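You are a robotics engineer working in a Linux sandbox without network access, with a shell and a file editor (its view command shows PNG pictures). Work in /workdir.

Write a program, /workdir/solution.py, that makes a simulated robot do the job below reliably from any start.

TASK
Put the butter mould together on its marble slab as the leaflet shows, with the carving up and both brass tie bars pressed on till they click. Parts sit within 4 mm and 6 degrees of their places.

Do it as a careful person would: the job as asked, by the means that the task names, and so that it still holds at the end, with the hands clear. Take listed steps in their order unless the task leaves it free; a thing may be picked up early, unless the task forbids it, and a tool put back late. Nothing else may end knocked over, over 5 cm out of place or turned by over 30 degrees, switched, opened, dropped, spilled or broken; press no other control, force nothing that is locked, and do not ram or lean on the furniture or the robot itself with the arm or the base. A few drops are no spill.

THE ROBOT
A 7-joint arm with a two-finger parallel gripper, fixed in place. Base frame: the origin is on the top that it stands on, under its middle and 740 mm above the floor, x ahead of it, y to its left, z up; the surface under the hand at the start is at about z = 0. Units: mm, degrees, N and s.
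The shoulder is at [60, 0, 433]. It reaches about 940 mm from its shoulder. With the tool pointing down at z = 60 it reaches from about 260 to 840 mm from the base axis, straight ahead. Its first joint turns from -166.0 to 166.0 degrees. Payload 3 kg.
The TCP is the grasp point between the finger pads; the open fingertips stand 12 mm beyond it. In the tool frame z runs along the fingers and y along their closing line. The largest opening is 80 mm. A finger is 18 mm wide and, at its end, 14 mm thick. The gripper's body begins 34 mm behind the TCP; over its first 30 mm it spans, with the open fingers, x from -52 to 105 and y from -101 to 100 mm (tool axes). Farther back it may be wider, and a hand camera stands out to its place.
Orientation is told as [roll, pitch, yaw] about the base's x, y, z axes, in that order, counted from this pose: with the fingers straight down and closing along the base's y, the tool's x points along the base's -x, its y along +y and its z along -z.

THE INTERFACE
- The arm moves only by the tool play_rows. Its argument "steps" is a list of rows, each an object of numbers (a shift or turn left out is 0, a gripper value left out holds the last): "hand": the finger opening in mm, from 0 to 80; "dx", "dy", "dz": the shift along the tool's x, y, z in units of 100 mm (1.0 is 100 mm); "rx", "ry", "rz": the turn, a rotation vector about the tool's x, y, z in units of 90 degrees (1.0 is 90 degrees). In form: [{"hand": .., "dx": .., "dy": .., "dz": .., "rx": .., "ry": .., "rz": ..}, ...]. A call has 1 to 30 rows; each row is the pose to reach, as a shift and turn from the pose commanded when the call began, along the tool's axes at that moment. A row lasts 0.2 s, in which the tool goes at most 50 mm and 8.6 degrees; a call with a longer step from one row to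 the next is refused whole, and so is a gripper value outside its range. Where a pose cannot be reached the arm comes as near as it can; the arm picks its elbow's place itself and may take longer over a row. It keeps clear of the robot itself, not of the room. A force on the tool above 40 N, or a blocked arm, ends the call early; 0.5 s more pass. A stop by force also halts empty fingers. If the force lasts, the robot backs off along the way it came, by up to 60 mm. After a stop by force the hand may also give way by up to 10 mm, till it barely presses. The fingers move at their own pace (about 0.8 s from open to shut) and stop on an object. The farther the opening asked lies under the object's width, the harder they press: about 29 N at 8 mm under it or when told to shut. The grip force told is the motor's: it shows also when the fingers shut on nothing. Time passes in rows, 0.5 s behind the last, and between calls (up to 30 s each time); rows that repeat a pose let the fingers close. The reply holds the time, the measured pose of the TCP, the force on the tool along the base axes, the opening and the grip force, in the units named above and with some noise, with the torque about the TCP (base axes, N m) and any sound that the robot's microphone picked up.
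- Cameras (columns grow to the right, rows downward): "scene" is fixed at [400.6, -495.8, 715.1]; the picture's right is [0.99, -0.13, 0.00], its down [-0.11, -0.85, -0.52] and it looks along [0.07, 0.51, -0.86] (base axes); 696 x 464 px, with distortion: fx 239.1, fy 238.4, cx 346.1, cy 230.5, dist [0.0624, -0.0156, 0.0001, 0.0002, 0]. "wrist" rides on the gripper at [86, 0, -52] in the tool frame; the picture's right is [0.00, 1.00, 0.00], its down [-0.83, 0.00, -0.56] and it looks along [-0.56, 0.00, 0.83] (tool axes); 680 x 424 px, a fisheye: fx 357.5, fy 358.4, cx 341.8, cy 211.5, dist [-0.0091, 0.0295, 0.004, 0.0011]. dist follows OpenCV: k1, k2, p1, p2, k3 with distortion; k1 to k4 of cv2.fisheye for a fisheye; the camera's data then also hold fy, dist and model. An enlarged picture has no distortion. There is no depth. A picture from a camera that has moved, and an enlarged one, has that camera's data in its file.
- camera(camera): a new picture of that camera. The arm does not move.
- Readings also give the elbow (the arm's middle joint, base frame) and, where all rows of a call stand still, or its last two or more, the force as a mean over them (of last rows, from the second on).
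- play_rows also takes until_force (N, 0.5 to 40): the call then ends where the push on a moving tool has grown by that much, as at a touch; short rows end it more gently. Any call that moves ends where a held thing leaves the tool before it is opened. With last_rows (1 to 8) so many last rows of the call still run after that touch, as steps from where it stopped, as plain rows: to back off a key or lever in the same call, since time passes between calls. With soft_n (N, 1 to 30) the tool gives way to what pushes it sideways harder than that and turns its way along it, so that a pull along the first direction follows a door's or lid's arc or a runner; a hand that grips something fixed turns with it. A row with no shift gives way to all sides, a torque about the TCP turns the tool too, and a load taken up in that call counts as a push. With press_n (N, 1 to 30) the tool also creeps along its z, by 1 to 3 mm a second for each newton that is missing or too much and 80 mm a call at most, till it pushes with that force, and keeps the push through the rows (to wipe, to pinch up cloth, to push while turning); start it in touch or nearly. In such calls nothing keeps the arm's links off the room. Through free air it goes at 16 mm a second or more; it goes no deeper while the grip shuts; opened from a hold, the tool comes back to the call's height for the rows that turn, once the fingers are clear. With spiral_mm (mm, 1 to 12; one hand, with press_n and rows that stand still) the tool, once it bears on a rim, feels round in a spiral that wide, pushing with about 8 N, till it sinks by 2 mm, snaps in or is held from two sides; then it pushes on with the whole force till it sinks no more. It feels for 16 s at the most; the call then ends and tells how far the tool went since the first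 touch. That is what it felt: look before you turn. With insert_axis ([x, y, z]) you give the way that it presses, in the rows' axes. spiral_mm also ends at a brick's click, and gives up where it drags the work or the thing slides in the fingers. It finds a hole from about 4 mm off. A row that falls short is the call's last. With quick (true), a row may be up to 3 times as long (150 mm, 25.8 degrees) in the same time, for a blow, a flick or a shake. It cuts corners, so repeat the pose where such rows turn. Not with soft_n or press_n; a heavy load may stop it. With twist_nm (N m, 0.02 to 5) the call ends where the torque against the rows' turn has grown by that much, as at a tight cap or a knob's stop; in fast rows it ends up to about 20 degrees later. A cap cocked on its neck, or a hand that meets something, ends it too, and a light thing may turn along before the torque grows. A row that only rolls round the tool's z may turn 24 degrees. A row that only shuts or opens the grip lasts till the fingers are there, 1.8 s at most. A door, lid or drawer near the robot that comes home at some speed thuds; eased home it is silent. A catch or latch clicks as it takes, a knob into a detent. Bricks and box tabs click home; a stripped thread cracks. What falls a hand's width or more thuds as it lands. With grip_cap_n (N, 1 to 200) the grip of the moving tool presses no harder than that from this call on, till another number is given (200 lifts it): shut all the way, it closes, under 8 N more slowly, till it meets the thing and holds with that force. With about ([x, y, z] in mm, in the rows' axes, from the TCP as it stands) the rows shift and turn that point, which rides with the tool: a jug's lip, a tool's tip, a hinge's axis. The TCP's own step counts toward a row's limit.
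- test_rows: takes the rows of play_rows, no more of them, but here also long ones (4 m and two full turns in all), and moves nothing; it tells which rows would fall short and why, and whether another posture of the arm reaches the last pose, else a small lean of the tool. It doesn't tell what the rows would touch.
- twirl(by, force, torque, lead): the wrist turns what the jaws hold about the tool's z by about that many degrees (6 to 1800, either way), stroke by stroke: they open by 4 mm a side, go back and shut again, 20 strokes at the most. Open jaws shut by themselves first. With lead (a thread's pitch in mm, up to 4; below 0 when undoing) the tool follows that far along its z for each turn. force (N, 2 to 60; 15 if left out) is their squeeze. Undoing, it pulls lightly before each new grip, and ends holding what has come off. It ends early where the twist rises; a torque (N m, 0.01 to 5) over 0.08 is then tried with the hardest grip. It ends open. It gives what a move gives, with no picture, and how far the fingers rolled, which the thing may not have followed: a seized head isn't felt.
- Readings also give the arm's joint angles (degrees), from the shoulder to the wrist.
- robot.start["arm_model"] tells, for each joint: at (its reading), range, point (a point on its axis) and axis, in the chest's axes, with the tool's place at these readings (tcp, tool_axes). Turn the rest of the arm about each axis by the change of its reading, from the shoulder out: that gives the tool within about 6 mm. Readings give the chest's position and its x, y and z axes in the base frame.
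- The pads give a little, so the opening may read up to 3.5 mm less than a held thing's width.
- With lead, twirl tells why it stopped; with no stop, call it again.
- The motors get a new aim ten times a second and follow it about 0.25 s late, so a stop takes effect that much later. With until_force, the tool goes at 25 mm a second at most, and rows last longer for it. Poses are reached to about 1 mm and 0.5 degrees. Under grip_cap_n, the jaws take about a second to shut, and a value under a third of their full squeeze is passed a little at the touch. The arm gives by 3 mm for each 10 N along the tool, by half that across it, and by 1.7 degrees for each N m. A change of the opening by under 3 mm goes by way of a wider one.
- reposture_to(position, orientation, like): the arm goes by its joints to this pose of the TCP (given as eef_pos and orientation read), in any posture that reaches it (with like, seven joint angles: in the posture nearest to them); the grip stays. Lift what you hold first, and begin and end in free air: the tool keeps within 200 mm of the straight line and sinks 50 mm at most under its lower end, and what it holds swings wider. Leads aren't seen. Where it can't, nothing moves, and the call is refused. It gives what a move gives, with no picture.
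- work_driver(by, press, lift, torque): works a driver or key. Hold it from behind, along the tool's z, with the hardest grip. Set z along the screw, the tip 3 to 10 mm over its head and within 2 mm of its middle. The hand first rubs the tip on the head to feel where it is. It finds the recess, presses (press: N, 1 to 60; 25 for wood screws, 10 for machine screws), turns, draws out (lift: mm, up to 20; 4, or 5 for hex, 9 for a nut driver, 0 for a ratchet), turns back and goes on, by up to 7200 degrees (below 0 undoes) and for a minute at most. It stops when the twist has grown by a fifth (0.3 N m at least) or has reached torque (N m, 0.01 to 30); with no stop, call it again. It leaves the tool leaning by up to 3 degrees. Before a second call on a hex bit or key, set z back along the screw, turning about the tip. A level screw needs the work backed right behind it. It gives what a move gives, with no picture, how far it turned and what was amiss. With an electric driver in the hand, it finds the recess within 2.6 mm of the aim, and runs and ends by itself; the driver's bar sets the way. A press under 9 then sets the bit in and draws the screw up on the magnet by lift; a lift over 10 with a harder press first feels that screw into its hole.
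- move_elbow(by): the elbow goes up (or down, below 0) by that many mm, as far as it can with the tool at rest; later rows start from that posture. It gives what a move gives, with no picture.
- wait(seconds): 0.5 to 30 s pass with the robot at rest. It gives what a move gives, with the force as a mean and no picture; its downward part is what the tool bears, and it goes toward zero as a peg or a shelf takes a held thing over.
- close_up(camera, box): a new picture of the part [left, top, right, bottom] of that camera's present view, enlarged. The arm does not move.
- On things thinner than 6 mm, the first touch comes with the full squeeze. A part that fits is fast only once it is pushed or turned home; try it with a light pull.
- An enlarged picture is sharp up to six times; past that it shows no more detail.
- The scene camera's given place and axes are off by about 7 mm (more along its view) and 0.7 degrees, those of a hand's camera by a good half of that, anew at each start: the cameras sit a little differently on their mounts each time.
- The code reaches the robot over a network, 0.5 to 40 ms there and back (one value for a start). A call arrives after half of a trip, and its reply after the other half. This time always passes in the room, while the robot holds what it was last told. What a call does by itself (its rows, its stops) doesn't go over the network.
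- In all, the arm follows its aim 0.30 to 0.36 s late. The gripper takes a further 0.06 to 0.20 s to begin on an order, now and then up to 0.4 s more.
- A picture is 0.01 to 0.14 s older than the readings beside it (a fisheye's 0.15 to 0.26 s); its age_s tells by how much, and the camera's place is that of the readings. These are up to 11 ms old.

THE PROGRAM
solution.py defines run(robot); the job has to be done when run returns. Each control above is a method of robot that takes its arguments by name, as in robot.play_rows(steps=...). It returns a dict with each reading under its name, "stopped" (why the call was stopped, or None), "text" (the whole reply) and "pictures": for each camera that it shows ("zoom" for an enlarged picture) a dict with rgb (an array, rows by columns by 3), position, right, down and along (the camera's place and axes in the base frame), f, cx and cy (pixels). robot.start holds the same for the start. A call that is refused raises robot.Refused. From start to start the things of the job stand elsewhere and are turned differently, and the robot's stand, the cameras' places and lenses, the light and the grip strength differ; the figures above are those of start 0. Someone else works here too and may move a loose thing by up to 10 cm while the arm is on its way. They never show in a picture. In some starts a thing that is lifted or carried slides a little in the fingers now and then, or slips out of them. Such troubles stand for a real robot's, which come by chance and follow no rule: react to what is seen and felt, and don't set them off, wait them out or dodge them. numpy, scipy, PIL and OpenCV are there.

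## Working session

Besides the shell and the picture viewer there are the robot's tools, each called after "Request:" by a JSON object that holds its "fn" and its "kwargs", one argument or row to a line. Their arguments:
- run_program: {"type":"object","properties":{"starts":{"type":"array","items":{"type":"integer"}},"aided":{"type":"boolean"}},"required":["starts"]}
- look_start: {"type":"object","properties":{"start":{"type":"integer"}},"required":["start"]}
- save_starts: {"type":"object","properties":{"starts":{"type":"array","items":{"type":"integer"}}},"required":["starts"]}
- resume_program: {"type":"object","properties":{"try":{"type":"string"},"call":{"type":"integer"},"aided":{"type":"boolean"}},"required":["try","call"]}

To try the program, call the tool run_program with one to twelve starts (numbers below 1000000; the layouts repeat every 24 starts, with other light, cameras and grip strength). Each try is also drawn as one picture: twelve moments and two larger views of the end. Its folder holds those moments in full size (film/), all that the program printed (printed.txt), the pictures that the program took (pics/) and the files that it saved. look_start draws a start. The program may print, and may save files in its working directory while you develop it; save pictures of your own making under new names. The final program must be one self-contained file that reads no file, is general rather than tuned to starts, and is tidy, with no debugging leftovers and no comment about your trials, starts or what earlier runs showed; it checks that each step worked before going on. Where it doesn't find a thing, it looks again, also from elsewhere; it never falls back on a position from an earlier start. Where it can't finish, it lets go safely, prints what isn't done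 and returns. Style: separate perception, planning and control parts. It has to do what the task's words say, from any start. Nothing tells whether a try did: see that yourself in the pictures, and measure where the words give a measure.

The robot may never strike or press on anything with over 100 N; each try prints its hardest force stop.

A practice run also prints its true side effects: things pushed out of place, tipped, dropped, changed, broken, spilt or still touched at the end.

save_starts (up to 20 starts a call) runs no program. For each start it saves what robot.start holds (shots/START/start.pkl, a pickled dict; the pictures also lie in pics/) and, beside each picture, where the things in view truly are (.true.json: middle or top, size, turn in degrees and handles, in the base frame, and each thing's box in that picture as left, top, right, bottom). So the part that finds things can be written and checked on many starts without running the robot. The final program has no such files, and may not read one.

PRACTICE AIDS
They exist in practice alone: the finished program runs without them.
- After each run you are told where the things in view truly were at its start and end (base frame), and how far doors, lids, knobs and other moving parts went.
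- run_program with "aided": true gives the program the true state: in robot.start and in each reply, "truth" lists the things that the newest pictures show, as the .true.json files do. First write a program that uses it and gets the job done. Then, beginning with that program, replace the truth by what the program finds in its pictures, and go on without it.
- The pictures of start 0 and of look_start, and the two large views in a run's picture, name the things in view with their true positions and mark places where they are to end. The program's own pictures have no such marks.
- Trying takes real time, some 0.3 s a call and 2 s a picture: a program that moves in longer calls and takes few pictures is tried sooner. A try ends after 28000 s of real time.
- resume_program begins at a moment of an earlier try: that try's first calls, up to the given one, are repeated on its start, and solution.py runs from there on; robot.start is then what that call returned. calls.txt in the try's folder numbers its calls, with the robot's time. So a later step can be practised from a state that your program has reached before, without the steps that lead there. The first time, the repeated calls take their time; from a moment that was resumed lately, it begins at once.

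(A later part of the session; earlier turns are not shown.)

```bash
cd /workdir && cat src/d_scene.py; ls runs/030_start64 runs/030_start64/pics | head -30; head -c 2500 runs/030_start64/log.txt
```

```text
# ======================================================================================
# Perception: finding things and keeping track of them
# ======================================================================================


class Chart:
    """Several pictures merged into level maps of the table, one for each material and height."""

    CELL = 3.0
    COARSE = 4

    def __init__(self, views, centre=(370, 0), reach=(630, 950)):
        self.views = views
        self.corner = np.array(centre[:2], float) - reach
        self.cells = [self.COARSE * int(2 * r / self.CELL / self.COARSE) for r in reach]
        lines = [low + self.CELL * (np.arange(0, n, self.COARSE) + (self.COARSE - 1) / 2)
                 for low, n in zip(self.corner, self.cells)]
        self.coarse = np.stack(np.meshgrid(*lines, [0.0]), axis=-1)[:, :, 0]
        self.lookups, self.spaces = {}, {}

    def samples(self, material, height):
        """For each view, the likeness of each cell, and whether the cell is in sight."""
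        if height not in self.lookups:
            points = self.coarse + height * UP
            self.lookups[height] = [(view.project(points).astype(np.float32), np.float32(view.sees(points, margin=3)))
                                    for view in self.views]
        found = [cv2.remap(likeness(material, view.rgb, view.lens), cv2.resize(pixels, self.cells), None,
                           cv2.INTER_LINEAR) for view, (pixels, _) in zip(self.views, self.lookups[height])]
        return np.array(found), np.array([cv2.resize(seen, self.cells) > 0.99 for _, seen in self.lookups[height]])

    def open_space(self, height):
        """Where some view sees through to the table."""
        if height not in self.spaces:
            found, seen = self.samples("table", height)
            self.spaces[height] = (found * seen).max(axis=0)
        return self.spaces[height]

    def layer(self, material, height):
        found, seen = self.samples(material, height)
        return (found * seen).sum(axis=0) / np.maximum(seen.sum(axis=0), 1) * (1 - self.open_space(height))

    def patch(self, yaw, radius, xs, ys):
        """A soft mask of a rectangle that is turned by `yaw`."""
        line = np.arange(-radius, radius + 1) * self.CELL
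        x, y = np.meshgrid(line, line)
        cos, sin = np.cos(np.radians(yaw)), np.sin(np.radians(yaw))
        mask = 1.0
        for value, (low, high) in ((cos * x + sin * y, xs), (cos * y - sin * x, ys)):
            mask = mask * ramp(np.minimum(value - low, high - value), -self.CELL / 2, self.CELL / 2)
        return mask.astype(np.float32)

    def peaks(self, layer, regions, yaws, allowed=1.0):
        """The poses, best first, at which the weighted means of a layer over some rectangles add up highest."""
        radius = int(max(np.hypot(np.abs(xs).max(), np.abs(ys).max()) for _, xs, ys in regions) / self.CELL) + 1
        best, best_yaw = np.full(layer.shape, -1.0, np.float32), np.zeros(layer.shape)
        size = [fft.next_fast_len(n + 2 * radius, real=True) for n in layer.shape]
        spectrum = fft.rfft2(layer.astype(np.float32), size)
        for yaw in yaws:
            patches = [(weight, self.patch(yaw, radius, xs, ys)) for weight, xs, ys in regions]
            kernel = sum(weight * patch / patch.sum() for weight, patch in patches)
            score = fft.irfft2(spectrum * fft.rfft2(kernel[::-1, ::-1], size), size)
            score = score[radius:radius + layer.shape[0], radius:radius + layer.shape[1]]
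            best_yaw[score > best] = yaw
            best = np.maximum(best, score)
        best = best * allowed
        rows, columns = np.nonzero((best == ndimage.maximum_filter(best, 9)) & (best > 0.15))
        order = np.argsort(-best[rows, columns])[:12]
        return [(float(best[row, column]),
                 flat_pose(*(self.corner + self.CELL * np.array([column, row])), 0, best_yaw[row, column]))
                for row, column in zip(rows[order], columns[order])]

    def footprints(self, layer, length, width):
        """Where a layer shows a free-standing rectangle of this size on the table."""
        x, y = length / 2, width / 2
        regions = [(1.0, (-x, x), (-y, y))]
        regions += [(-0.3, (-x, x), ys) for ys in ((y + 3, y + 12), (-y - 12, -y - 3))]
        regions += [(-0.2, xs, (-y, y)) for xs in ((x + 3, x + 12), (-x - 12, -x - 3))]
        table_near = ndimage.uniform_filter(self.open_space(0), int((length + 120) / self.CELL))
        return self.peaks(layer, regions, np.arange(0, 180, min(6.0, 600 / length)), ramp(table_near, 0.1, 0.25))

    def candidates(self, shape):
        """Likely poses of a thing that stands on the table or in the board stand, best first."""
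        length, width, height = shape.size
        if shape is SIDE:
            layer = self.layer("light wood", height + 2) * (1 - self.open_space(20))
        elif shape is END:
            layer = np.minimum(self.layer("dark wood", height + 2), self.layer("dark wood", 28))
        else:
            material = "light wood" if shape.material == "wood" else shape.material
            layer = self.layer(material, min(height, 14) if shape is not SLAB else 20) * (1 - self.open_space(4))
        return self.footprints(layer, length, width)

    def table(self):
        """A map of how far inside the table's edges each cell lies."""
        gaps = ndimage.distance_transform_edt(self.open_space(0) < 0.5) * self.CELL
        return ndimage.distance_transform_edt(ndimage.binary_fill_holes(gaps < 30)) * self.CELL - 30

    def blobs(self, material):
        """Places where something of this material lies on the table, the plainest first."""
        patches, _ = ndimage.label(self.open_space(0) > 0.5)
        top = np.uint8(patches == np.bincount(patches[patches > 0], minlength=2).argmax())
        top = ndimage.minimum_filter(cv2.fillConvexPoly(top, cv2.convexHull(cv2.findNonZero(top)), 1), 9)
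        layer = self.layer(material, 10) * (1 - self.open_space(4)) * top
        return [pose[:3, 3] for _, pose in self.peaks(layer, [(1.0, (-15, 15), (-15, 15))], [0])]

    def cells_at(self, points):
        """The rows and the columns of some points."""
        places = np.clip(np.rint((points[:, :2] - self.corner) / self.CELL), 0, np.array(self.cells) - 1).astype(int)
        return places[:, 1], places[:, 0]

    def leaflet(self):
        """The leaflet's pose, from its foot line."""
        layer = (1 - self.open_space(0)) * ramp(ndimage.maximum_filter(self.layer("paper", 0), 5), 0.1, 0.5)
        regions = [(1.0, (-205, 205), (2, 45)), (-0.6, (-205, 205), (-25, -2)),
                   (-0.2, (215, 250), (2, 30)), (-0.2, (-250, -215), (2, 30))]
        table_near = ramp(ndimage.uniform_filter(self.open_space(0), 60), 0.05, 0.15)
        for score, pose in self.peaks(layer, regions, np.arange(0, 360, 3.0), table_near):
            if score > 0.5 and inverse(pose)[1, 3] < 0:
                return pose
        return None


@dataclass(eq=False)
class Thing:
    shape: Shape
    pose: np.ndarray
    seat: np.ndarray = None     # its pose in the slab's frame, once it is built in
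    misses: int = 0             # how often it did not go into its seat

    def blocks(self):
        return moved(self.shape.blocks, self.pose)

    def middle(self):
        return (self.pose @ self.shape.middle())[:3, 3]

    def attitude(self):
        return attitude(self.shape, self.pose)


def nearest_views(views, point, count):
    seeing = [view for view in views if view.sees(point[None], margin=10)[0]]
    return sorted(seeing, key=lambda view: np.linalg.norm(view.eye() - point))[:count]


def mean_colours(view, pose, spots, spread):
    """The mean colour round each of some spots on a level face, and whether all of them are in sight."""
    around = np.array([(x, y, 0) for x in (-spread, 0, spread) for y in (-spread, 0, spread)])
    points = transform(pose, np.array(spots, float)[:, None] + around)
    return view.colours(view.project(points)).mean(axis=1), view.sees(points).all()


def groove_evidence(pose, views):
    """Above zero if a side board's grooves are in the +y face of this pose, below zero if in the other."""
    evidence = 0.0
    for view, end in itertools.product(views, (-1, 1)):
        spots = [(end * x, side * 6.5, BOARD_HEIGHT) for side in (1, -1) for x in (GROOVE_X, GROOVE_X - 11)]
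        colours, seen = mean_colours(view, pose, spots, 1.0)
        if seen:
            logs = np.log(colours + 4)
            closeness = 200 / np.linalg.norm(view.eye() - transform(pose, spots[0]))
            evidence += closeness ** 2 * (np.linalg.norm(logs[0] - logs[1]) - np.linalg.norm(logs[2] - logs[3]))
    return evidence


def knob_evidence(pose, views):
    """Near 1 if something wooden stands where the press has its knob, near 0 if some view sees past it."""
    spots = [(x, y, KNOB_HEIGHT + 6) for x, y in rectangle(8, 8)]
    samples = [mean_colours(view, pose, spots, 2.0) + (view.lens,) for view in views]
    return min((likeness("wood", colours, lens).mean() for colours, seen, lens in samples if seen), default=0.5)


def facing(views, pose, normal):
    """The views that look at a face of a part from its front."""
    return [view for view in views if unit(transform(inverse(pose), view.eye())) @ normal > 0.3]


def carving_evidence(pose, views):
    """Above zero if the top of a plate at this pose shows the dark flower and ears of corn, below zero if not."""
    spots = [(x, y, PLATE_HEIGHT) for x, y in [(-33, 0), (0, 0), (33, 0)] + rectangle(66, 28)]
    samples = [mean_colours(view, pose, spots, 2.5) for view in facing(views, pose, UP)]
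    shades = [np.log(colours.mean(axis=1) + 4) for colours, seen in samples if seen]
    return np.median([shade[3:].min() - shade[:3].max() for shade in shades]) - 0.06 if shades else 0.0


def hole_evidence(pose, views):
    """Above zero if the underside of a bar at this pose shows its two holes, dark or glinting; below zero if not."""
    strips = [[(middle + x, y, 0) for x in range(-6, 7)] for middle in (-POST_Y, POST_Y, -24, 24) for y in (-2, 0, 2)]
    points, contrasts = transform(pose, strips), []
    for view in facing(views, pose, -UP):
        if view.sees(points).all():
            shades = np.log(view.colours(view.project(points)).mean(axis=2) + 15)
            unevenness = shades.std(axis=1).reshape(2, -1).mean(axis=1)
            contrasts.append(unevenness[0] - unevenness[1])
    return np.mean(contrasts) - 0.055 if contrasts else 0.0


MARKS = {PLATE: carving_evidence, BAR: hole_evidence}


def squared(shape, pose):
    """The pose after the least turn about a part's middle that makes one of its faces level, and that turn's angle."""
    middle = pose @ shape.middle()
    up = middle[:3, np.abs(middle[2, :3]).argmax()]
    lean = unit(np.cross(up * np.sign(up[2]), UP)) * np.degrees(np.arccos(min(abs(up[2]), 1)))
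    return shift(*middle[:3, 3]) @ turn(*lean) @ shift(*-middle[:3, 3]) @ pose, np.linalg.norm(lean)


def settled(shape, pose):
    """A pose that is all but level, made quite level, and set on the surface that it all but touches."""
    level, lean = squared(shape, pose)
    drop = min(np.array([0, STAND_FLOOR, STAND.size[2], SLAB_TOP]) - lowest(moved(shape.blocks, level)), key=abs)
    return shape.righted(pose if lean > 4 else shift(z=drop * (abs(drop) < 3)) @ level)


class Scene:
    """What is known of the things on the table."""

    KIT = {PLATE: 1, SIDE: 2, END: 2, BAR: 2, PRESS: 1}     # in the order of the leaflet
    SUPPORT = 0.45

    def __init__(self):
        self.slab = self.leaflet = self.stand = self.chart = self.table = None
        self.explored = False
        self.parts = []
        self.leads = []         # the shapes of parts to look for, each with the place where it was last known

    def things(self):
        return [thing for thing in [self.slab, self.leaflet, self.stand] + self.parts if thing is not None]

    def obstacles(self, *without):
        return [block for thing in self.things() if thing not in without for block in thing.blocks()]

    def loose(self, shape=None):
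        return [part for part in self.parts if part.seat is None and shape in (None, part.shape)]

    def missing(self, shape):
        return self.KIT[shape] - sum(part.shape is shape for part in self.parts)

    def next_shape(self):
        """What the leaflet asks for next; None when all is built in."""
        return next((shape for shape, count in self.KIT.items() if len(self.built(shape)) < count), None)

    def on_slab(self, part):
        return separation(part.blocks(), [OVER_SLAB.moved(self.slab.pose)]) < 0

    def remove(self, part):
        self.parts = [other for other in self.parts if other is not part]

    def forget(self, part):
        """Drops what is known of a part, and notes where to look for it."""
        if part in self.parts:
            self.remove(part)
            self.leads.append((part.shape, part.middle() * (1, 1, 0) + 20 * UP))

    def built(self, shape=None):
        return [part for part in self.parts if part.seat is not None and shape in (None, part.shape)]

    def is_free(self, seat, shape):
        return not any(np.allclose(part.seat[:3, 3], seat[:3, 3]) for part in self.built(shape))

    def table_margin(self, points):
        """How far inside the table's edges the outermost of the points lies."""
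        return self.table[self.chart.cells_at(points)].min()

    def set_slab(self, pose):
        self.slab = self.slab or Thing(SLAB, pose)
        self.slab.pose = pose
        for part in self.built():
            part.pose = pose @ part.seat

    def build_in(self, part, seat):
        part.seat, part.pose = seat, self.slab.pose @ seat

    def find_room(self, views):
        """Finds the table's top and the leaflet in views of the whole table."""
        self.chart = Chart(views)
        self.table = self.chart.table()
        pose = self.chart.leaflet()
        if pose is not None:
            self.leaflet = Thing(LEAFLET, pose)

    def find_slab(self, views):
        """Tells whether the slab was found."""
        for _, pose in Chart(self.screened(views)).candidates(SLAB)[:3]:
            fit = fit_lying(SLAB, pose, nearest_views(views, pose[:3, 3] + SLAB_TOP * UP, 1), 15)
            if fit.support > 0.35:
                if self.slab and np.dot(fit.pose[:3, 0], self.slab.pose[:3, 0]) < 0:
                    fit.pose = fit.pose @ turn(z=180)
                self.set_slab(fit.pose)
                return True
        return False

    def screened(self, views):
        """The views with the leaflet, whose drawings look like parts, blanked out."""
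        return [view.behind(self.leaflet.blocks()) for view in views] if self.leaflet else views

    def in_stand(self, pose):
        return self.stand is not None and self.stand.blocks()[0].distance(pose[:3, 3] * (1, 1, 0) + UP) < 0

    def find_parts(self, views, *area):
        """Adds the missing parts that the views show."""
        views = self.screened(views)
        chart = Chart(views, *area)
        for shape in (SIDE, END, BAR):
            if self.missing(shape):
                self.parts += self.confirm(shape, chart.candidates(shape), views, self.missing(shape))
        lacking = [shape for shape in (PLATE, PRESS) if self.missing(shape)]
        if lacking:
            found = self.confirm(PLATE, chart.candidates(PLATE), views, len(lacking))
            found.sort(key=lambda thing: self.press_evidence(thing.pose, views))
            if len(found) < len(lacking):
                lacking = [PRESS if self.press_evidence(thing.pose, views) > 0.85 else PLATE for thing in found]
            for shape, thing in zip(lacking, found):
                thing.shape = shape
                self.locate(thing, nearest_views(views, thing.middle(), 3), 5)
                self.parts.append(thing)

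    @staticmethod
    def press_evidence(pose, views):
        return knob_evidence(pose, views) - 3 * carving_evidence(pose, nearest_views(views, pose[:3, 3], 3))

    def find_stand(self, views, *area):
        views = self.screened(views)
        chart, blocks, best = Chart(views, *area), self.obstacles(self.stand), 0.6
        for score, pose in chart.footprints(chart.layer("any wood", 14), *STAND.size[:2])[:2]:
            near = nearest_views(views, pose[:3, 3] + 20 * UP, 2)
            for fit in (fit_lying(STAND, pose @ turn(z=flip), near, 15, blocks) for flip in (0, 180)):
                if score + fit.support > best:
                    best, self.stand = score + fit.support, Thing(STAND, fit.pose)

    def follow_stand(self, views):
        """Updates the stand's pose if the views show it."""
        if self.stand is None:
            return
        fit = self.fit(self.stand, views, 12)
        if fit.support > self.SUPPORT and fit.doubt < 1:
            self.stand.pose = fit.pose
        elif fit.support < 0.7 * self.SUPPORT and fit.count > 200:
            self.find_stand(views, self.stand.middle(), (300, 300))

    def confirm(self, shape, candidates, views, count):
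        """The best candidates whose edges show in the pictures and that keep clear of known things."""
        ranked = []
        for score, pose in candidates[:count + 3]:
            thing = Thing(shape, pose @ shift(z=STAND_FLOOR * self.in_stand(pose)))
            if score > 0.4 * candidates[0][0] and separation(thing.blocks(), self.obstacles(self.stand)) > -6:
                fit = self.fit(thing, nearest_views(views, thing.middle(), 3), 8)
                if fit.support > 0.8 * self.SUPPORT:
                    ranked.append((score + fit.support, Thing(shape, fit.pose)))
        chosen = []
        for _, thing in sorted(ranked, key=lambda entry: -entry[0]):
            if all(separation(thing.blocks(), other.blocks()) > 2 for other in chosen):
                chosen.append(thing)
        return chosen[:count]

    def fit(self, thing, views, reach):
        """Matches a thing, near where it is thought to be, against the views."""
        blocks = self.obstacles(thing)
        fit = fit_lying(thing.shape, thing.pose, views, reach, blocks)
        if thing.shape is SIDE and thing.attitude() == UPRIGHT and groove_evidence(fit.pose, views) < 0:
            fit = fit_lying(SIDE, fit.pose @ turn(z=180), views, 3, blocks)
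        return fit

    def slots(self, shape, place, views):
        """The poses that the views suggest for a board in each free slot of the stand near a place."""
        for x in SLOTS.get(shape, ()) if self.stand else ():
            pose = self.stand.pose @ flat_pose(x, 0, STAND_FLOOR, 90)
            free = separation(moved(shape.blocks, pose), self.obstacles(self.stand)) > 0
            if free and np.linalg.norm(pose[:3, 3] - place) < Hunt.REACH:
                yield search_pose(shape, pose, views, (12, 3, 0, 10, 0, 3), self.obstacles())

    def find_fallen(self, shape, place, views, seats):
        """Adds a missing part that lies in whatever way near a place, or in a seat; tells which, or None."""
        blocks, views = self.obstacles(), self.screened(views)
        hunt, best, part = Hunt(shape, place, views, self.things()), 0.7, None
        guesses = [*hunt.best(4), *self.slots(shape, place, views)]
        for pose, heading in itertools.product(guesses, LOOKALIKES[shape][:2]):
            fit = refine_pose(shape, shape.turned(pose, heading), views, (3, 3, 3, 5, 5, 5), blocks, shape.middle())
            merit = fit.support + hunt.scores((fit.pose @ shape.middle())[None])[0]
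            if merit > best and fit.support > 0.8 * self.SUPPORT and fit.doubt < 4:
                best, part = merit, Thing(shape, settled(shape, fit.pose))
        if part is None:
            fits = [self.seating(Thing(shape, self.slab.pose @ seat, seat), views) for seat in seats]
            fit = max((fit for fit in fits if fit.count > 100), key=lambda fit: fit.support, default=None)
            if fit is None or fit.support < self.SUPPORT:
                return None
            part = Thing(shape, fit.pose)
        self.parts.append(part)
        return part

    def orient(self, part, views):
        """Settles which face of a bar has the holes, or of the plate the carving."""
        views = [view.behind(self.obstacles(part)) for view in views]
        poses = [part.shape.turned(part.pose, heading) for heading in LOOKALIKES[part.shape]]
        part.pose = max(poses, key=lambda pose: MARKS[part.shape](pose, views) + 0.005 * pose[2, 2])

    def review(self, blocks, views, *without):
        """Follows the things near some blocks, and forgets the parts that are gone; False if the slab is gone."""
        for part in self.loose():
            if part not in without and separation(blocks, part.blocks()) < 70:
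                fit = self.fit(part, views, 12)
                if fit.support > 0.8 * self.SUPPORT:
                    part.pose = fit.pose
                elif fit.count > 40:
                    self.forget(part)
        return separation(blocks, self.slab.blocks()) > 40 or self.locate_mould(views) is not False

    def check_parts(self, view, *without):
        """Forgets the loose parts in whose places a view shows the bare table."""
        for part in self.loose():
            core = part.shape.middle() @ np.diag(np.r_[np.maximum(np.array(part.shape.size) / 2 - 8, 0), 1])
            points = transform(part.pose @ core, list(itertools.product((-1, -0.5, 0, 0.5, 1), repeat=3)))
            seen = view.sees(points, margin=5) & (np.linalg.norm(points - view.eye(), axis=1) < 330)
            bare = likeness("table", view.colours(view.project(points[None])), view.lens)[0]
            if part not in without and (bare * seen).mean() > 0.25:
                self.forget(part)

    def strays(self, shape, views):
        """Places where views of the whole table show a part's material, but nothing is known."""
        places = []
        for place in Chart([view.behind(self.obstacles()) for view in views]).blobs(shape.material):
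            known = min(block.distance(place + 5 * UP) for block in self.obstacles() + ROBOT_FOOT)
            if known > 15 and all(np.linalg.norm(place - other) > 120 for other in places):
                places.append(place + 20 * UP)
        return places[:2]

    def locate(self, thing, views, reach):
        """Updates a thing's pose; tells whether it was there."""
        fit = self.fit(thing, views, reach)
        there = fit.support > (self.SUPPORT if fit.doubt < 2.5 else 0.7)
        if there:
            thing.pose = fit.pose
        return there

    def mould(self, *without):
        """The slab and the parts that are built in, as one shape."""
        return replace(SLAB, members=[(part.shape, part.seat) for part in self.built() if part not in without])

    def locate_mould(self, views, *without):
        """Updates the slab's pose; tells whether it was there, or None if the views show too little of it."""
        mould, pose = self.mould(*without), self.slab.pose
        blocks = [block for part in self.loose() + list(without) for block in part.blocks()]
        pose = shift(z=-pose[2, 3]) @ pose
        fits = [refine_pose(mould, search_pose(mould, pose, views, ranges, blocks), views, (5, 5, 1.5, 0, 0, 2), blocks)
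                for ranges in ((3, 3, 2, 0, 0, 1), (10, 10, 0, 0, 0, 4))]
        fit = max(fits, key=lambda fit: fit.support)
        if fit.support > self.SUPPORT and fit.doubt < 1.5:
            self.set_slab(fit.pose)
            return True
        return None if fit.support > self.SUPPORT or fit.count < 25 else False

    def locate_held(self, part, tool, views):
        """Updates the pose of a part that is between the fingers; tells whether it was seen there."""
        shape, held, knob = part.shape, inverse(tool) @ part.pose, part.shape is PRESS
        pivot = shape.middle() @ turn(*-rotation_vector(held))
        freedom = (2, 2, 2, 3, 3, 4) if knob else (2, 0.3, 1.5, 0.5, 1.5, 1.5)
        best = refine_pose(shape, part.pose, views, freedom, (), pivot)
        bar = max(best.merit + 0.06, self.SUPPORT)
        slips = [(0, 0, swing) for swing in range(-90, 91, 10)]
        slips += [(x, z, 0) for x in (0, 21, -21) for z in (0, 14, 27) if x or z]
        for x, z, swing in sorted(slips, key=np.linalg.norm):
            start, size = tool @ shift(x, 0, z) @ turn(y=swing) @ held, np.linalg.norm((x, z, swing))
            sinks = (start @ shape.middle())[2, 3] < part.middle()[2] + 1
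            if best.merit < 0.85 if size <= 20 else sinks and best.support < 0.55:
                start = search_pose(shape, start, views, (11, 6 * knob, 8, 0, 6, 6 * knob), (), pivot)
                fit = refine_pose(shape, start, views, freedom, (), pivot)
                if fit.merit > bar + size / 300 and fit.support > 0.5 and fit.count > 30:
                    best, bar = fit, fit.merit
        if best.support > self.SUPPORT:
            part.pose = best.pose
        return best.support > self.SUPPORT

    def seating(self, part, views):
        """How a part that was let go at its seat lies: the fit of its pose."""
        blocks, home = self.obstacles(part), self.slab.pose @ part.seat
        freedom = (1.5, 1.5, 3, 1, 3, 1.5)
        near = refine_pose(part.shape, home, views, freedom, blocks)
        raised = search_pose(part.shape, shift(z=6) @ home, views, (2, 2, 7, 0, 5, 0), blocks)
        raised = refine_pose(part.shape, raised, views, freedom, blocks)
        return raised if raised.support > near.support + 0.08 else near

    def is_home(self, part, views):
        """Whether a part that was built in looks as it should."""
        self.locate_mould(views, part)
        fit = self.seating(part, views)
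        offset = inverse(part.pose) @ fit.pose
        placed = fit.support > 0.8 * self.SUPPORT and offset[2, 3] < 2.2 and is_near(np.eye(4), offset, 4, 2.5)
        return placed or fit.count < 25
runs/030_start64:
calls.txt
falls.pkl
film
film.png
log.txt
looks.pkl
pics
printed.txt
solution.py

runs/030_start64/pics:
000_scene.json
000_scene.png
000_wrist.json
000_wrist.png
006_wrist.json
006_wrist.png
010_wrist.json
010_wrist.png
015_wrist.json
015_wrist.png
020_wrist.json
020_wrist.png
026_wrist.json
026_wrist.png
030_wrist.json
030_wrist.png
035_wrist.json
035_wrist.png
#0 t0 explore()
#1 t1 survey()
     posture [ 46.   1.  29. 119.  -0.  93.   0.] [ 75.   1.   0. 119.   0.  93.   0.]
     posture [-31.   0. -44. 119.   0.  93.  -0.] [-75.   0.   0. 119.   0.  93.   0.]
#40 t58 calibrate()
     carved plate -> True [ 0.   0.   0.  -0.   0.   0.1] sup 0.67 n729 d0.2
     butter press -> True [-0.   0.5  0.  -0.  -0.  -0.3] sup 0.64 n775 d0.2
     scene: marble slab [413. 291.  -0.] 138, leaflet [652. 109.   0.] -141, board stand [661. 368.  -0.] -139, side board [677. 380.   6.] 131, side board [716. 414.   6.] 131, end board [606. 321.   6.] 130, end board [640. 349.   6.] 131, tie bar [273.  83.   0.] 51, tie bar [195. -52.   0.] 22, carved plate [384.  23.   0.] 18, butter press [ 331. -151.    0.] 150 mount [-1.4 -2.  -4.4 -0.  -0.2  0.2]
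#63 t96 take(G(carved plate at [384.2  22.8] grip [ 0.  0. 15.] [0. 0. 0.] roll 0))
     carved plate -> True [ 1.2  1.9  0.   0.  -0.  -0.1] sup 0.91 n264 d0.1
     orient ['0.380', '0.000'] up [  0.   0. 100.]
     FORCED MOVE of slab by 74, 1 deg at built 0
#76 t129 line_up(P([ 0.  0. 24.] 0))
     carved plate -> True [-0.1  0.3 -6.4  0.2  0.5 -0.5] sup 0.85 n286 d0.3
     mould -> False [0. 0. 0.] z-0.0 nofit 0.04/1.7 0.05/1.2
#81 t137 find_mould()
   #91 play_rows pos [659.0, 159.3, 232.9] op 2.5: heard: thud | stopped in row 6: the held thing left the tool; the commanded pose is now the measured one
Trying again: the carved plate slipped out of the fingers
#93 t156 search(carved plate, [655.1 156.2  20. ])
     fallen carved plate -> [614.6 163.6   8. ] att 2 up [  -0.    0. -100.] true ([615.0, 165.0, 8.0], 0, [0.0, 16.0])
     fallen carved plate -> [614.5 163.5   8. ] att 2 up [  -0.   -0. -100.] true ([615.0, 165.0, 8.0], 0, [0.0, 16.0])
     orient ['0.000', '0.310'] up [ -0.   0. 100.]
     mould -> False [0. 0. 0.] z-0.0 nofit 0.06/0.4 0.08/0.4
Trying again: the carved plate cannot be reached
#113 t203 search(carved plate, [614.5 163.5  20. ])
     fallen carved plate -> [615.2 163.2   8. ] att 0 up [  0.  -0. 100.] true ([615.0, 165.0, 8.0], 0, [0.0, 16.0])
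     fallen carved plate -> [615.1 163.2   8. ] att 0 up [ -0.   0. 100.] true ([615.0, 165.0, 8.0], 0, [0.0, 16.0])
     orient ['0.290', '0.000'] up [ -0.   0. 100.]
     mould -> False [0. 0. 0.] z-0.0 nofit 0.04/0.5 0.06/0.4
Trying again: the carved plate cannot be reached
#134 t280 search(carved plate, [615.1 163.2  20. ])
     fallen carved plate -> [615.1 163.3   8. ] att 2 up [   0.    0. -100.] true ([615.0
```

```bash
cd /workdir && sed -n 320,400p src/e_planning.py; cat mover.py; cat dbg.py
```

```text
        return [step for step in steps if self.fits(step, 10)][:1]

    def route(self, start, end):
        """The poses, one row apart, of the lowest clear way round the shoulder between two roomy poses; else None."""
        ends = [self.kinematics.polar(start), self.kinematics.polar(end)]
        for height, radius in itertools.product((0, 150, 200, 260, 340, 420, 500), (None, 440, 340, 540)):
            corners = np.repeat(ends, 2, axis=0)
            for corner in corners[1:3]:
                corner[1:3] = radius or corner[1], max(corner[2], height)
            poses = [pose for leg in zip(corners, corners[1:]) for pose in self.kinematics.arc(*leg)]
            if (all(self.is_airy(pose, start, end) for pose in poses[:-1])
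                    and all(self.posture(pose) is not None for pose in poses[:-1])):
                return poses
        return None

    def is_airy(self, pose, start, end):
        """Whether a pose of a route has room to spare; less will do near the route's ends."""
        travelled = min(np.linalg.norm((pose - other)[:3, 3]) for other in (start, end))
        floor = min(CRUISE - 5, self.lowest(start) + 0.5 * travelled - 5)
        return self.lowest(pose) > floor and self.fits(pose, min(15.0, 0.15 * travelled - 2))

    def viewpoint(self, target, distance, yaw, pitch):
        """A roomy pose that looks at the target about as asked, and past the load; None if there is none."""
        options = itertools.product((0, 25, -25, 50, -50, 90, -90, 180), (0, 15, -15, -30, 30), (0, 35, -35, 70, -70),
                                    (1.0, 1.3, 1.7), (38, -38) if self.load else (0,))
        for swerve, nod, spin, farther, aside in sorted(options, key=lambda way: np.abs(way) @ (0.5, 1, 0.2, 60, 0)):
            pose = camera_pose(target, distance * farther, yaw + swerve, pitch + nod, spin, aside)
            bearing, radius = self.kinematics.polar(pose)[:2]
            if (radius > 230 and abs(bearing - self.kinematics.bearing(target)) < 60 and abs(bearing) < 135
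                    and lean_of(pose) < 46 and self.lowest(pose) > CRUISE + 15 and self.fits(pose, 25)
                    and not any(block.hides((pose @ CAMERA)[:3, 3], target[None], 0)[0] for block in ROBOT_FOOT)
                    and self.roomy_posture(pose) is not None):
                return pose
        return None


class Planner:
    """Chooses grasps, seats and places for the parts."""

    def __init__(self, kinematics, scene):
        self.kinematics = kinematics
        self.scene = scene
        self.shunned = []       # poses of the tool that it was kept from reaching

    def clearance(self, opening, *without, load=()):
        return Clearance(self.kinematics, self.scene.obstacles(*without), opening, load)

    def is_shunned(self, pose):
        return any(is_near(pose, other, 20, 12) for other in self.shunned)

    # ---- grasps

    def upright_grasps(self, part):
        """All ways of holding an upright part from above, the plainest first."""
        handling, grasps = HANDLING[part.shape], []
        far = np.linalg.norm((part.pose[:3, 3] - self.kinematics.shoulder)[:2]) > 700
        for height, offset, yaw, pitch, roll in itertools.product(
                handling.heights, handling.offsets, handling.yaws, PITCHES, handling.rolls if far else (0,)):
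            rise = 9 * abs(np.sin(np.radians(pitch))) * (height < 2 * FINGERTIP)
            centre = turn(z=yaw) @ shift(-offset, 0, height + rise)
            grip = centre @ turn(y=pitch) @ TOOL_DOWN
            awkwardness = (abs(offset - handling.offsets[0]) / 3 + abs(pitch) + 3 * abs(roll)
                           + height - handling.heights[0] + self.kinematics.wrist_turn(part.pose @ grip) / 60)
            grasps.append(Grasp(part, centre @ turn(x=roll) @ turn(y=pitch) @ TOOL_DOWN, grip, awkwardness))
        return sorted(grasps, key=lambda grasp: grasp.awkwardness) if part.attitude() == UPRIGHT else []

    def turning_grasps(self, part, goal):
        """All ways of holding a part so that it can be put down in the attitude `goal`, or a better one."""
        shape, grasps = part.shape, []
        floor = max(lowest(part.blocks()), 0) + 2
        rests = [rest for rest in RESTS[shape] + [present_rest(part)] if attitude(shape, rest) <= goal]
        for pinch in (pinch for pinch in pinches(shape) if abs((part.pose @ pinch)[2, 1]) < 0.6):
            upward = unit((part.pose @ pinch)[2, :3] * (1, 0, 1))
            lever = np.linalg.norm((inverse(shape.middle()) @ pinch)[:3, 3])
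            for angle, flip in itertools.product(range(0, 360, 5), (0, 180)):
                heading = turn(y=angle) @ turn(z=flip)
                tool = part.pose @ pinch @ heading
                if lean_of(tool) > STEEPEST:
                    continue
                tips = moved(finger_blocks(width_at(shape, pinch) + 12)[::3], tool)
                grip = pinch @ shift(*max(floor - lowest(tips), 0) * upward) @ heading


# ---- DEV ONLY: the believed slab pose is shifted, as if the slab had been moved
import zlib
_MV={'rng':None,'done':set()}
_take_m=Hand.take
def _take3(self,grasp):
    _take_m(self,grasp)
    if _MV['rng'] is None: _MV['rng']=np.random.default_rng(zlib.crc32(self.scene.slab.pose.tobytes())+1)
    r=_MV['rng']; n=len(self.scene.built())
    if n in _MV['done'] or grasp.part.shape is not self.scene.next_shape(): return
    _MV['done'].add(n)
    if n==0 or r.random()<0.3:
        a=r.uniform(0,2*np.pi); d=r.uniform(15,100); yaw=r.normal(0,8)
        print('     FORCED MOVE of slab by %.0f, %.0f deg at built %d'%(d,yaw,n))
        self.scene.set_slab(shift(d*np.cos(a),d*np.sin(a))@self.scene.slab.pose@turn(z=yaw))
Hand.take=_take3


# ---- DEV ONLY
import pickle, time, traceback
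np.set_printoptions(precision=1,suppress=True,linewidth=200)
import builtins
_F=open('log.txt','w')
def print(*a,**k):
    builtins.print(*a,file=_F,flush=True)
    if not str(a[0]).startswith((' ','#','Trying')): builtins.print(*a)
_LOG=[]; _ST={'n':0,'truth':None,'t':0}
class _R:
    def __init__(s,r): s._r=r; s.start=r.start; s.Refused=r.Refused
    def __getattr__(s,name):
        f=getattr(s._r,name)
        def g(**k):
            _ST['n']+=1
            if _ST['n']>1150: raise SystemError('too many calls')
            try: d=f(**k)
            except s.Refused as e: print('   #%d REFUSED %s %s'%(_ST['n'],name,str(e)[:120])); raise
            if d.get('truth'): _ST['truth']=d['truth']
            _ST['t']=d.get('t',_ST['t'])
            keys=('t:','eef_pos','orientation','wrist_force','ft_torque','opening','gripper_force','joint angles','elbow','chest','mean force','truth','joints allow','stops so far')
            x=' | '.join(l[:170] for l in d['text'].split('\n') if l and not l.startswith(keys))
            if x and name not in('camera','close_up') and not (x.startswith('stopped in row') and 'as much as was asked' in x and 'heard' not in x):
                x=x.replace("the force on the tool changed by as much as was asked; the commanded pose now lies on the row's line","F")
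                print('   #%d %s pos %s op %s: %s'%(_ST['n'],name,d.get('eef_pos'),d.get('opening'),x[:330]))
            return d
        return g
def _fmt(a):
    if isinstance(a,Thing): return a.shape.name
    if isinstance(a,Shape): return a.name
    if isinstance(a,Grasp): return 'G(%s at %s grip %s %s roll %.0f)'%(a.part.shape.name,a.part.pose[:2,3],a.grip[:3,3],rotation_vector(a.grip@TOOL_DOWN),gap(a.grip,a.closing)[1])
    if isinstance(a,Slide): return 'Slide(%s at %s by %s)'%(a.part.shape.name,a.part.pose[:2,3],a.step[:2])
    if isinstance(a,np.ndarray) and a.shape==(4,4): return 'P(%s %.0f)'%(a[:3,3],yaw_of(a))
    if isinstance(a,Fit): return 'Fit(%s %.2f n%d d%.1f)'%(_fmt(a.pose),a.support,a.count,a.doubt)
    if isinstance(a,float): return '%.1f'%a
    if isinstance(a,list): return '[%d]'%len(a)
    return str(a)[:60]
def _trace(cls,name,post=None,pre=True):
    if not hasattr(cls,name): return
    f=getattr(cls,name)
    def g(self,*a,**k):
        if pre: print('#%d t%.0f %s(%s)'%(_ST['n'],_ST['t'],name,', '.join(map(_fmt,a))))
        before=post(self,a,None,None) if post else None
        r=f(self,*a,**k)
        if post: post(self,a,r,before if before is not None else 0)
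        return r
    setattr(cls,name,g)
def _d(A,B):
    d=inverse(A)@B; return np.r_[d[:3,3],rotation_vector(d)]
_last=[None]
_rp=refine_pose
def refine_pose(*a,**k):
    r=_rp(*a,**k); _last.append(r); del _last[:-12]; return r
def _sup(pose):
    f=[x for x in _last if x is not None and x.pose is pose]
    return 'sup %.2f n%d d%.1f'%(f[-1].support,f[-1].count,f[-1].doubt) if f else 'nofit '+' '.join('%.2f/%.1f'%(x.support,x.doubt) for x in _last[-2:] if x)
def _p_part(self,a,r,b):
    if b is None: return a[0].pose.copy()
    print('     %s -> %s %s %s'%(a[0].shape.name,r,_d(b,a[0].pose),_sup(a[0].pose)))
def _p_mould(self,a,r,b):
    if b is None: return self.slab.pose.copy()
    print('     mould -> %s %s z%.1f %s'%(r,_d(b,self.slab.pose)[[0,1,5]],self.slab.pose[2,3],_sup(self.slab.pose)))
def _p_seat(self,a,r,b):
    if b is not None: print('     seating %s %s'%(_d(self.slab.pose@a[0].seat,r.pose),_sup(r.pose)))
def _p_low(self,a,r,b):
    if b is not None: print('     lower -> %.1f %s'%(r,_d(a[0],self.arm.pose)[:2]))
def _p_scene(self,a,r,b):
    if b is not None: print('     scene:',', '.join('%s %s %.0f'%(t.shape.name,t.pose[:3,3].round(),yaw_of(t.pose)) for t in self.scene.things() if t.seat is None),'mount',self.hand.lens.mount)
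for _n in ('survey','calibrate','find_mould','take','put_aside','line_up','insert','press_home','inspect','look_round','withdraw','search','slide'): _trace(Job,_n)
for _n in ('explore',): _trace(Job,_n,_p_scene)
for _n in ('put_down','feel_in'): _trace(Hand,_n)
_trace(Hand,'lower',_p_low,False)
def _p_stand(self,a,r,b):
    if b is None: return self.stand.pose.copy()
    if gap(b,self.stand.pose)[0]>3: print('     stand moved',_d(b,self.stand.pose)[[0,1,5]])
_trace(Scene,'follow_stand',_p_stand,False)
_trace(Scene,'locate',_p_part,False); _trace(Scene,'locate_held',_p_part,False); _trace(Scene,'locate_mould',_p_mould,False); _trace(Scene,'seating',_p_seat,False)
def _p_cruise(self,a,r,b):
    if b is not None:
        q=self.planner.kinematics.solve(self.arm.pose)
        if q is None or np.abs(q-self.arm.joints).max()>25: print('     posture',self.arm.joints.round(),None if q is None else q.round())
_trace(Hand,'cruise',_p_cruise,False)
def _p_str(self,a,r,b):
    if b is None: return (self.arm.joints.round(),self.arm.pose,_ST['t'])
    if _ST['t']>b[2] and (gap(b[1],self.arm.pose)[0]>2 or _ST.get('v')): print('     straighten',b[0],'->',self.arm.joints.round(),'tool %.1f %.1f'%gap(b[1],self.arm.pose),'%.1fs'%(_ST['t']-b[2]))
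_trace(Hand,'straighten',_p_str,False)
_FALL=[]
_ff=Scene.find_fallen
def _ff2(self,shape,place,views,seats):
    things=[(t.shape.name,t.pose.copy(),t.seat,False) for t in self.things()]
    r=_ff(self,shape,place,views,seats)
    _FALL.append(dict(shape=shape.name,place=place,things=things,looks=[v.index for v in views],found=None if r is None else r.pose.copy(),n=_ST['n']))
    tr=[t for v in views for t in (_LOG[v.index]['truth'] or []) if shape.name in t['name']]
    tr=min(tr,key=lambda t:np.linalg.norm(np.subtract(t['centre'],place if r is None else r.middle())),default=None)
    print('     fallen %s ->'%shape.name,None if r is None else '%s att %d up %s'%(r.middle(),r.attitude(),(r.pose[2,:3]*100).round()),'true',tr and (tr['centre'],tr.get('tilt'),tr['foot_top_z']))
    return r
Scene.find_fallen=_ff2
def _p_or(self,a,r,b):
    if b is None: return a[0].pose.copy()
    print('     orient',['%.3f'%MARKS[a[0].shape](a[0].shape.turned(b,h),[v.behind(self.obstacles(a[0])) for v in a[1]]) for h in LOOKALIKES[a[0].shape]],'up',(a[0].pose[2,:3]*100).round())
_trace(Scene,'orient',_p_or,False)
_look=Hand.look
def _look2(self):
    v=_look(self); v.index=len(_LOG)
    _LOG.append(dict(n=_ST['n'],tool=self.arm.pose,opening=self.arm.opening,mount=self.lens.mount.copy(),table=self.lens.table.copy(),truth=_ST['truth'],
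        things=[(t.shape.name,t.pose.copy(),t.seat,t is self.held) for t in self.scene.things()],grip=self.grip,by=[f.name for f in traceback.extract_stack()[-5:-1]]))
    return v
Hand.look=_look2
_run=run
def run(robot):
    t0=time.process_time()
    try: _run(_R(robot))
    except SystemError as e: print('ABORT',e)
    finally:
        pickle.dump(_LOG,open('looks.pkl','wb')); pickle.dump(_FALL,open('falls.pkl','wb')); print('END calls',_ST['n'],'t',_ST['t'],'cpu %.0f'%(time.process_time()-t0))
_cp=Scene.check_parts
def _cp2(self,view,*w):
    b=list(self.parts); _cp(self,view,*w)
    for p in b:
        if p not in self.parts: print('     check_parts forgot',p.shape.name,p.middle(),'true',[t['centre'] for t in _ST['truth'] or [] if p.shape.name in t['name']])
Scene.check_parts=_cp2
```

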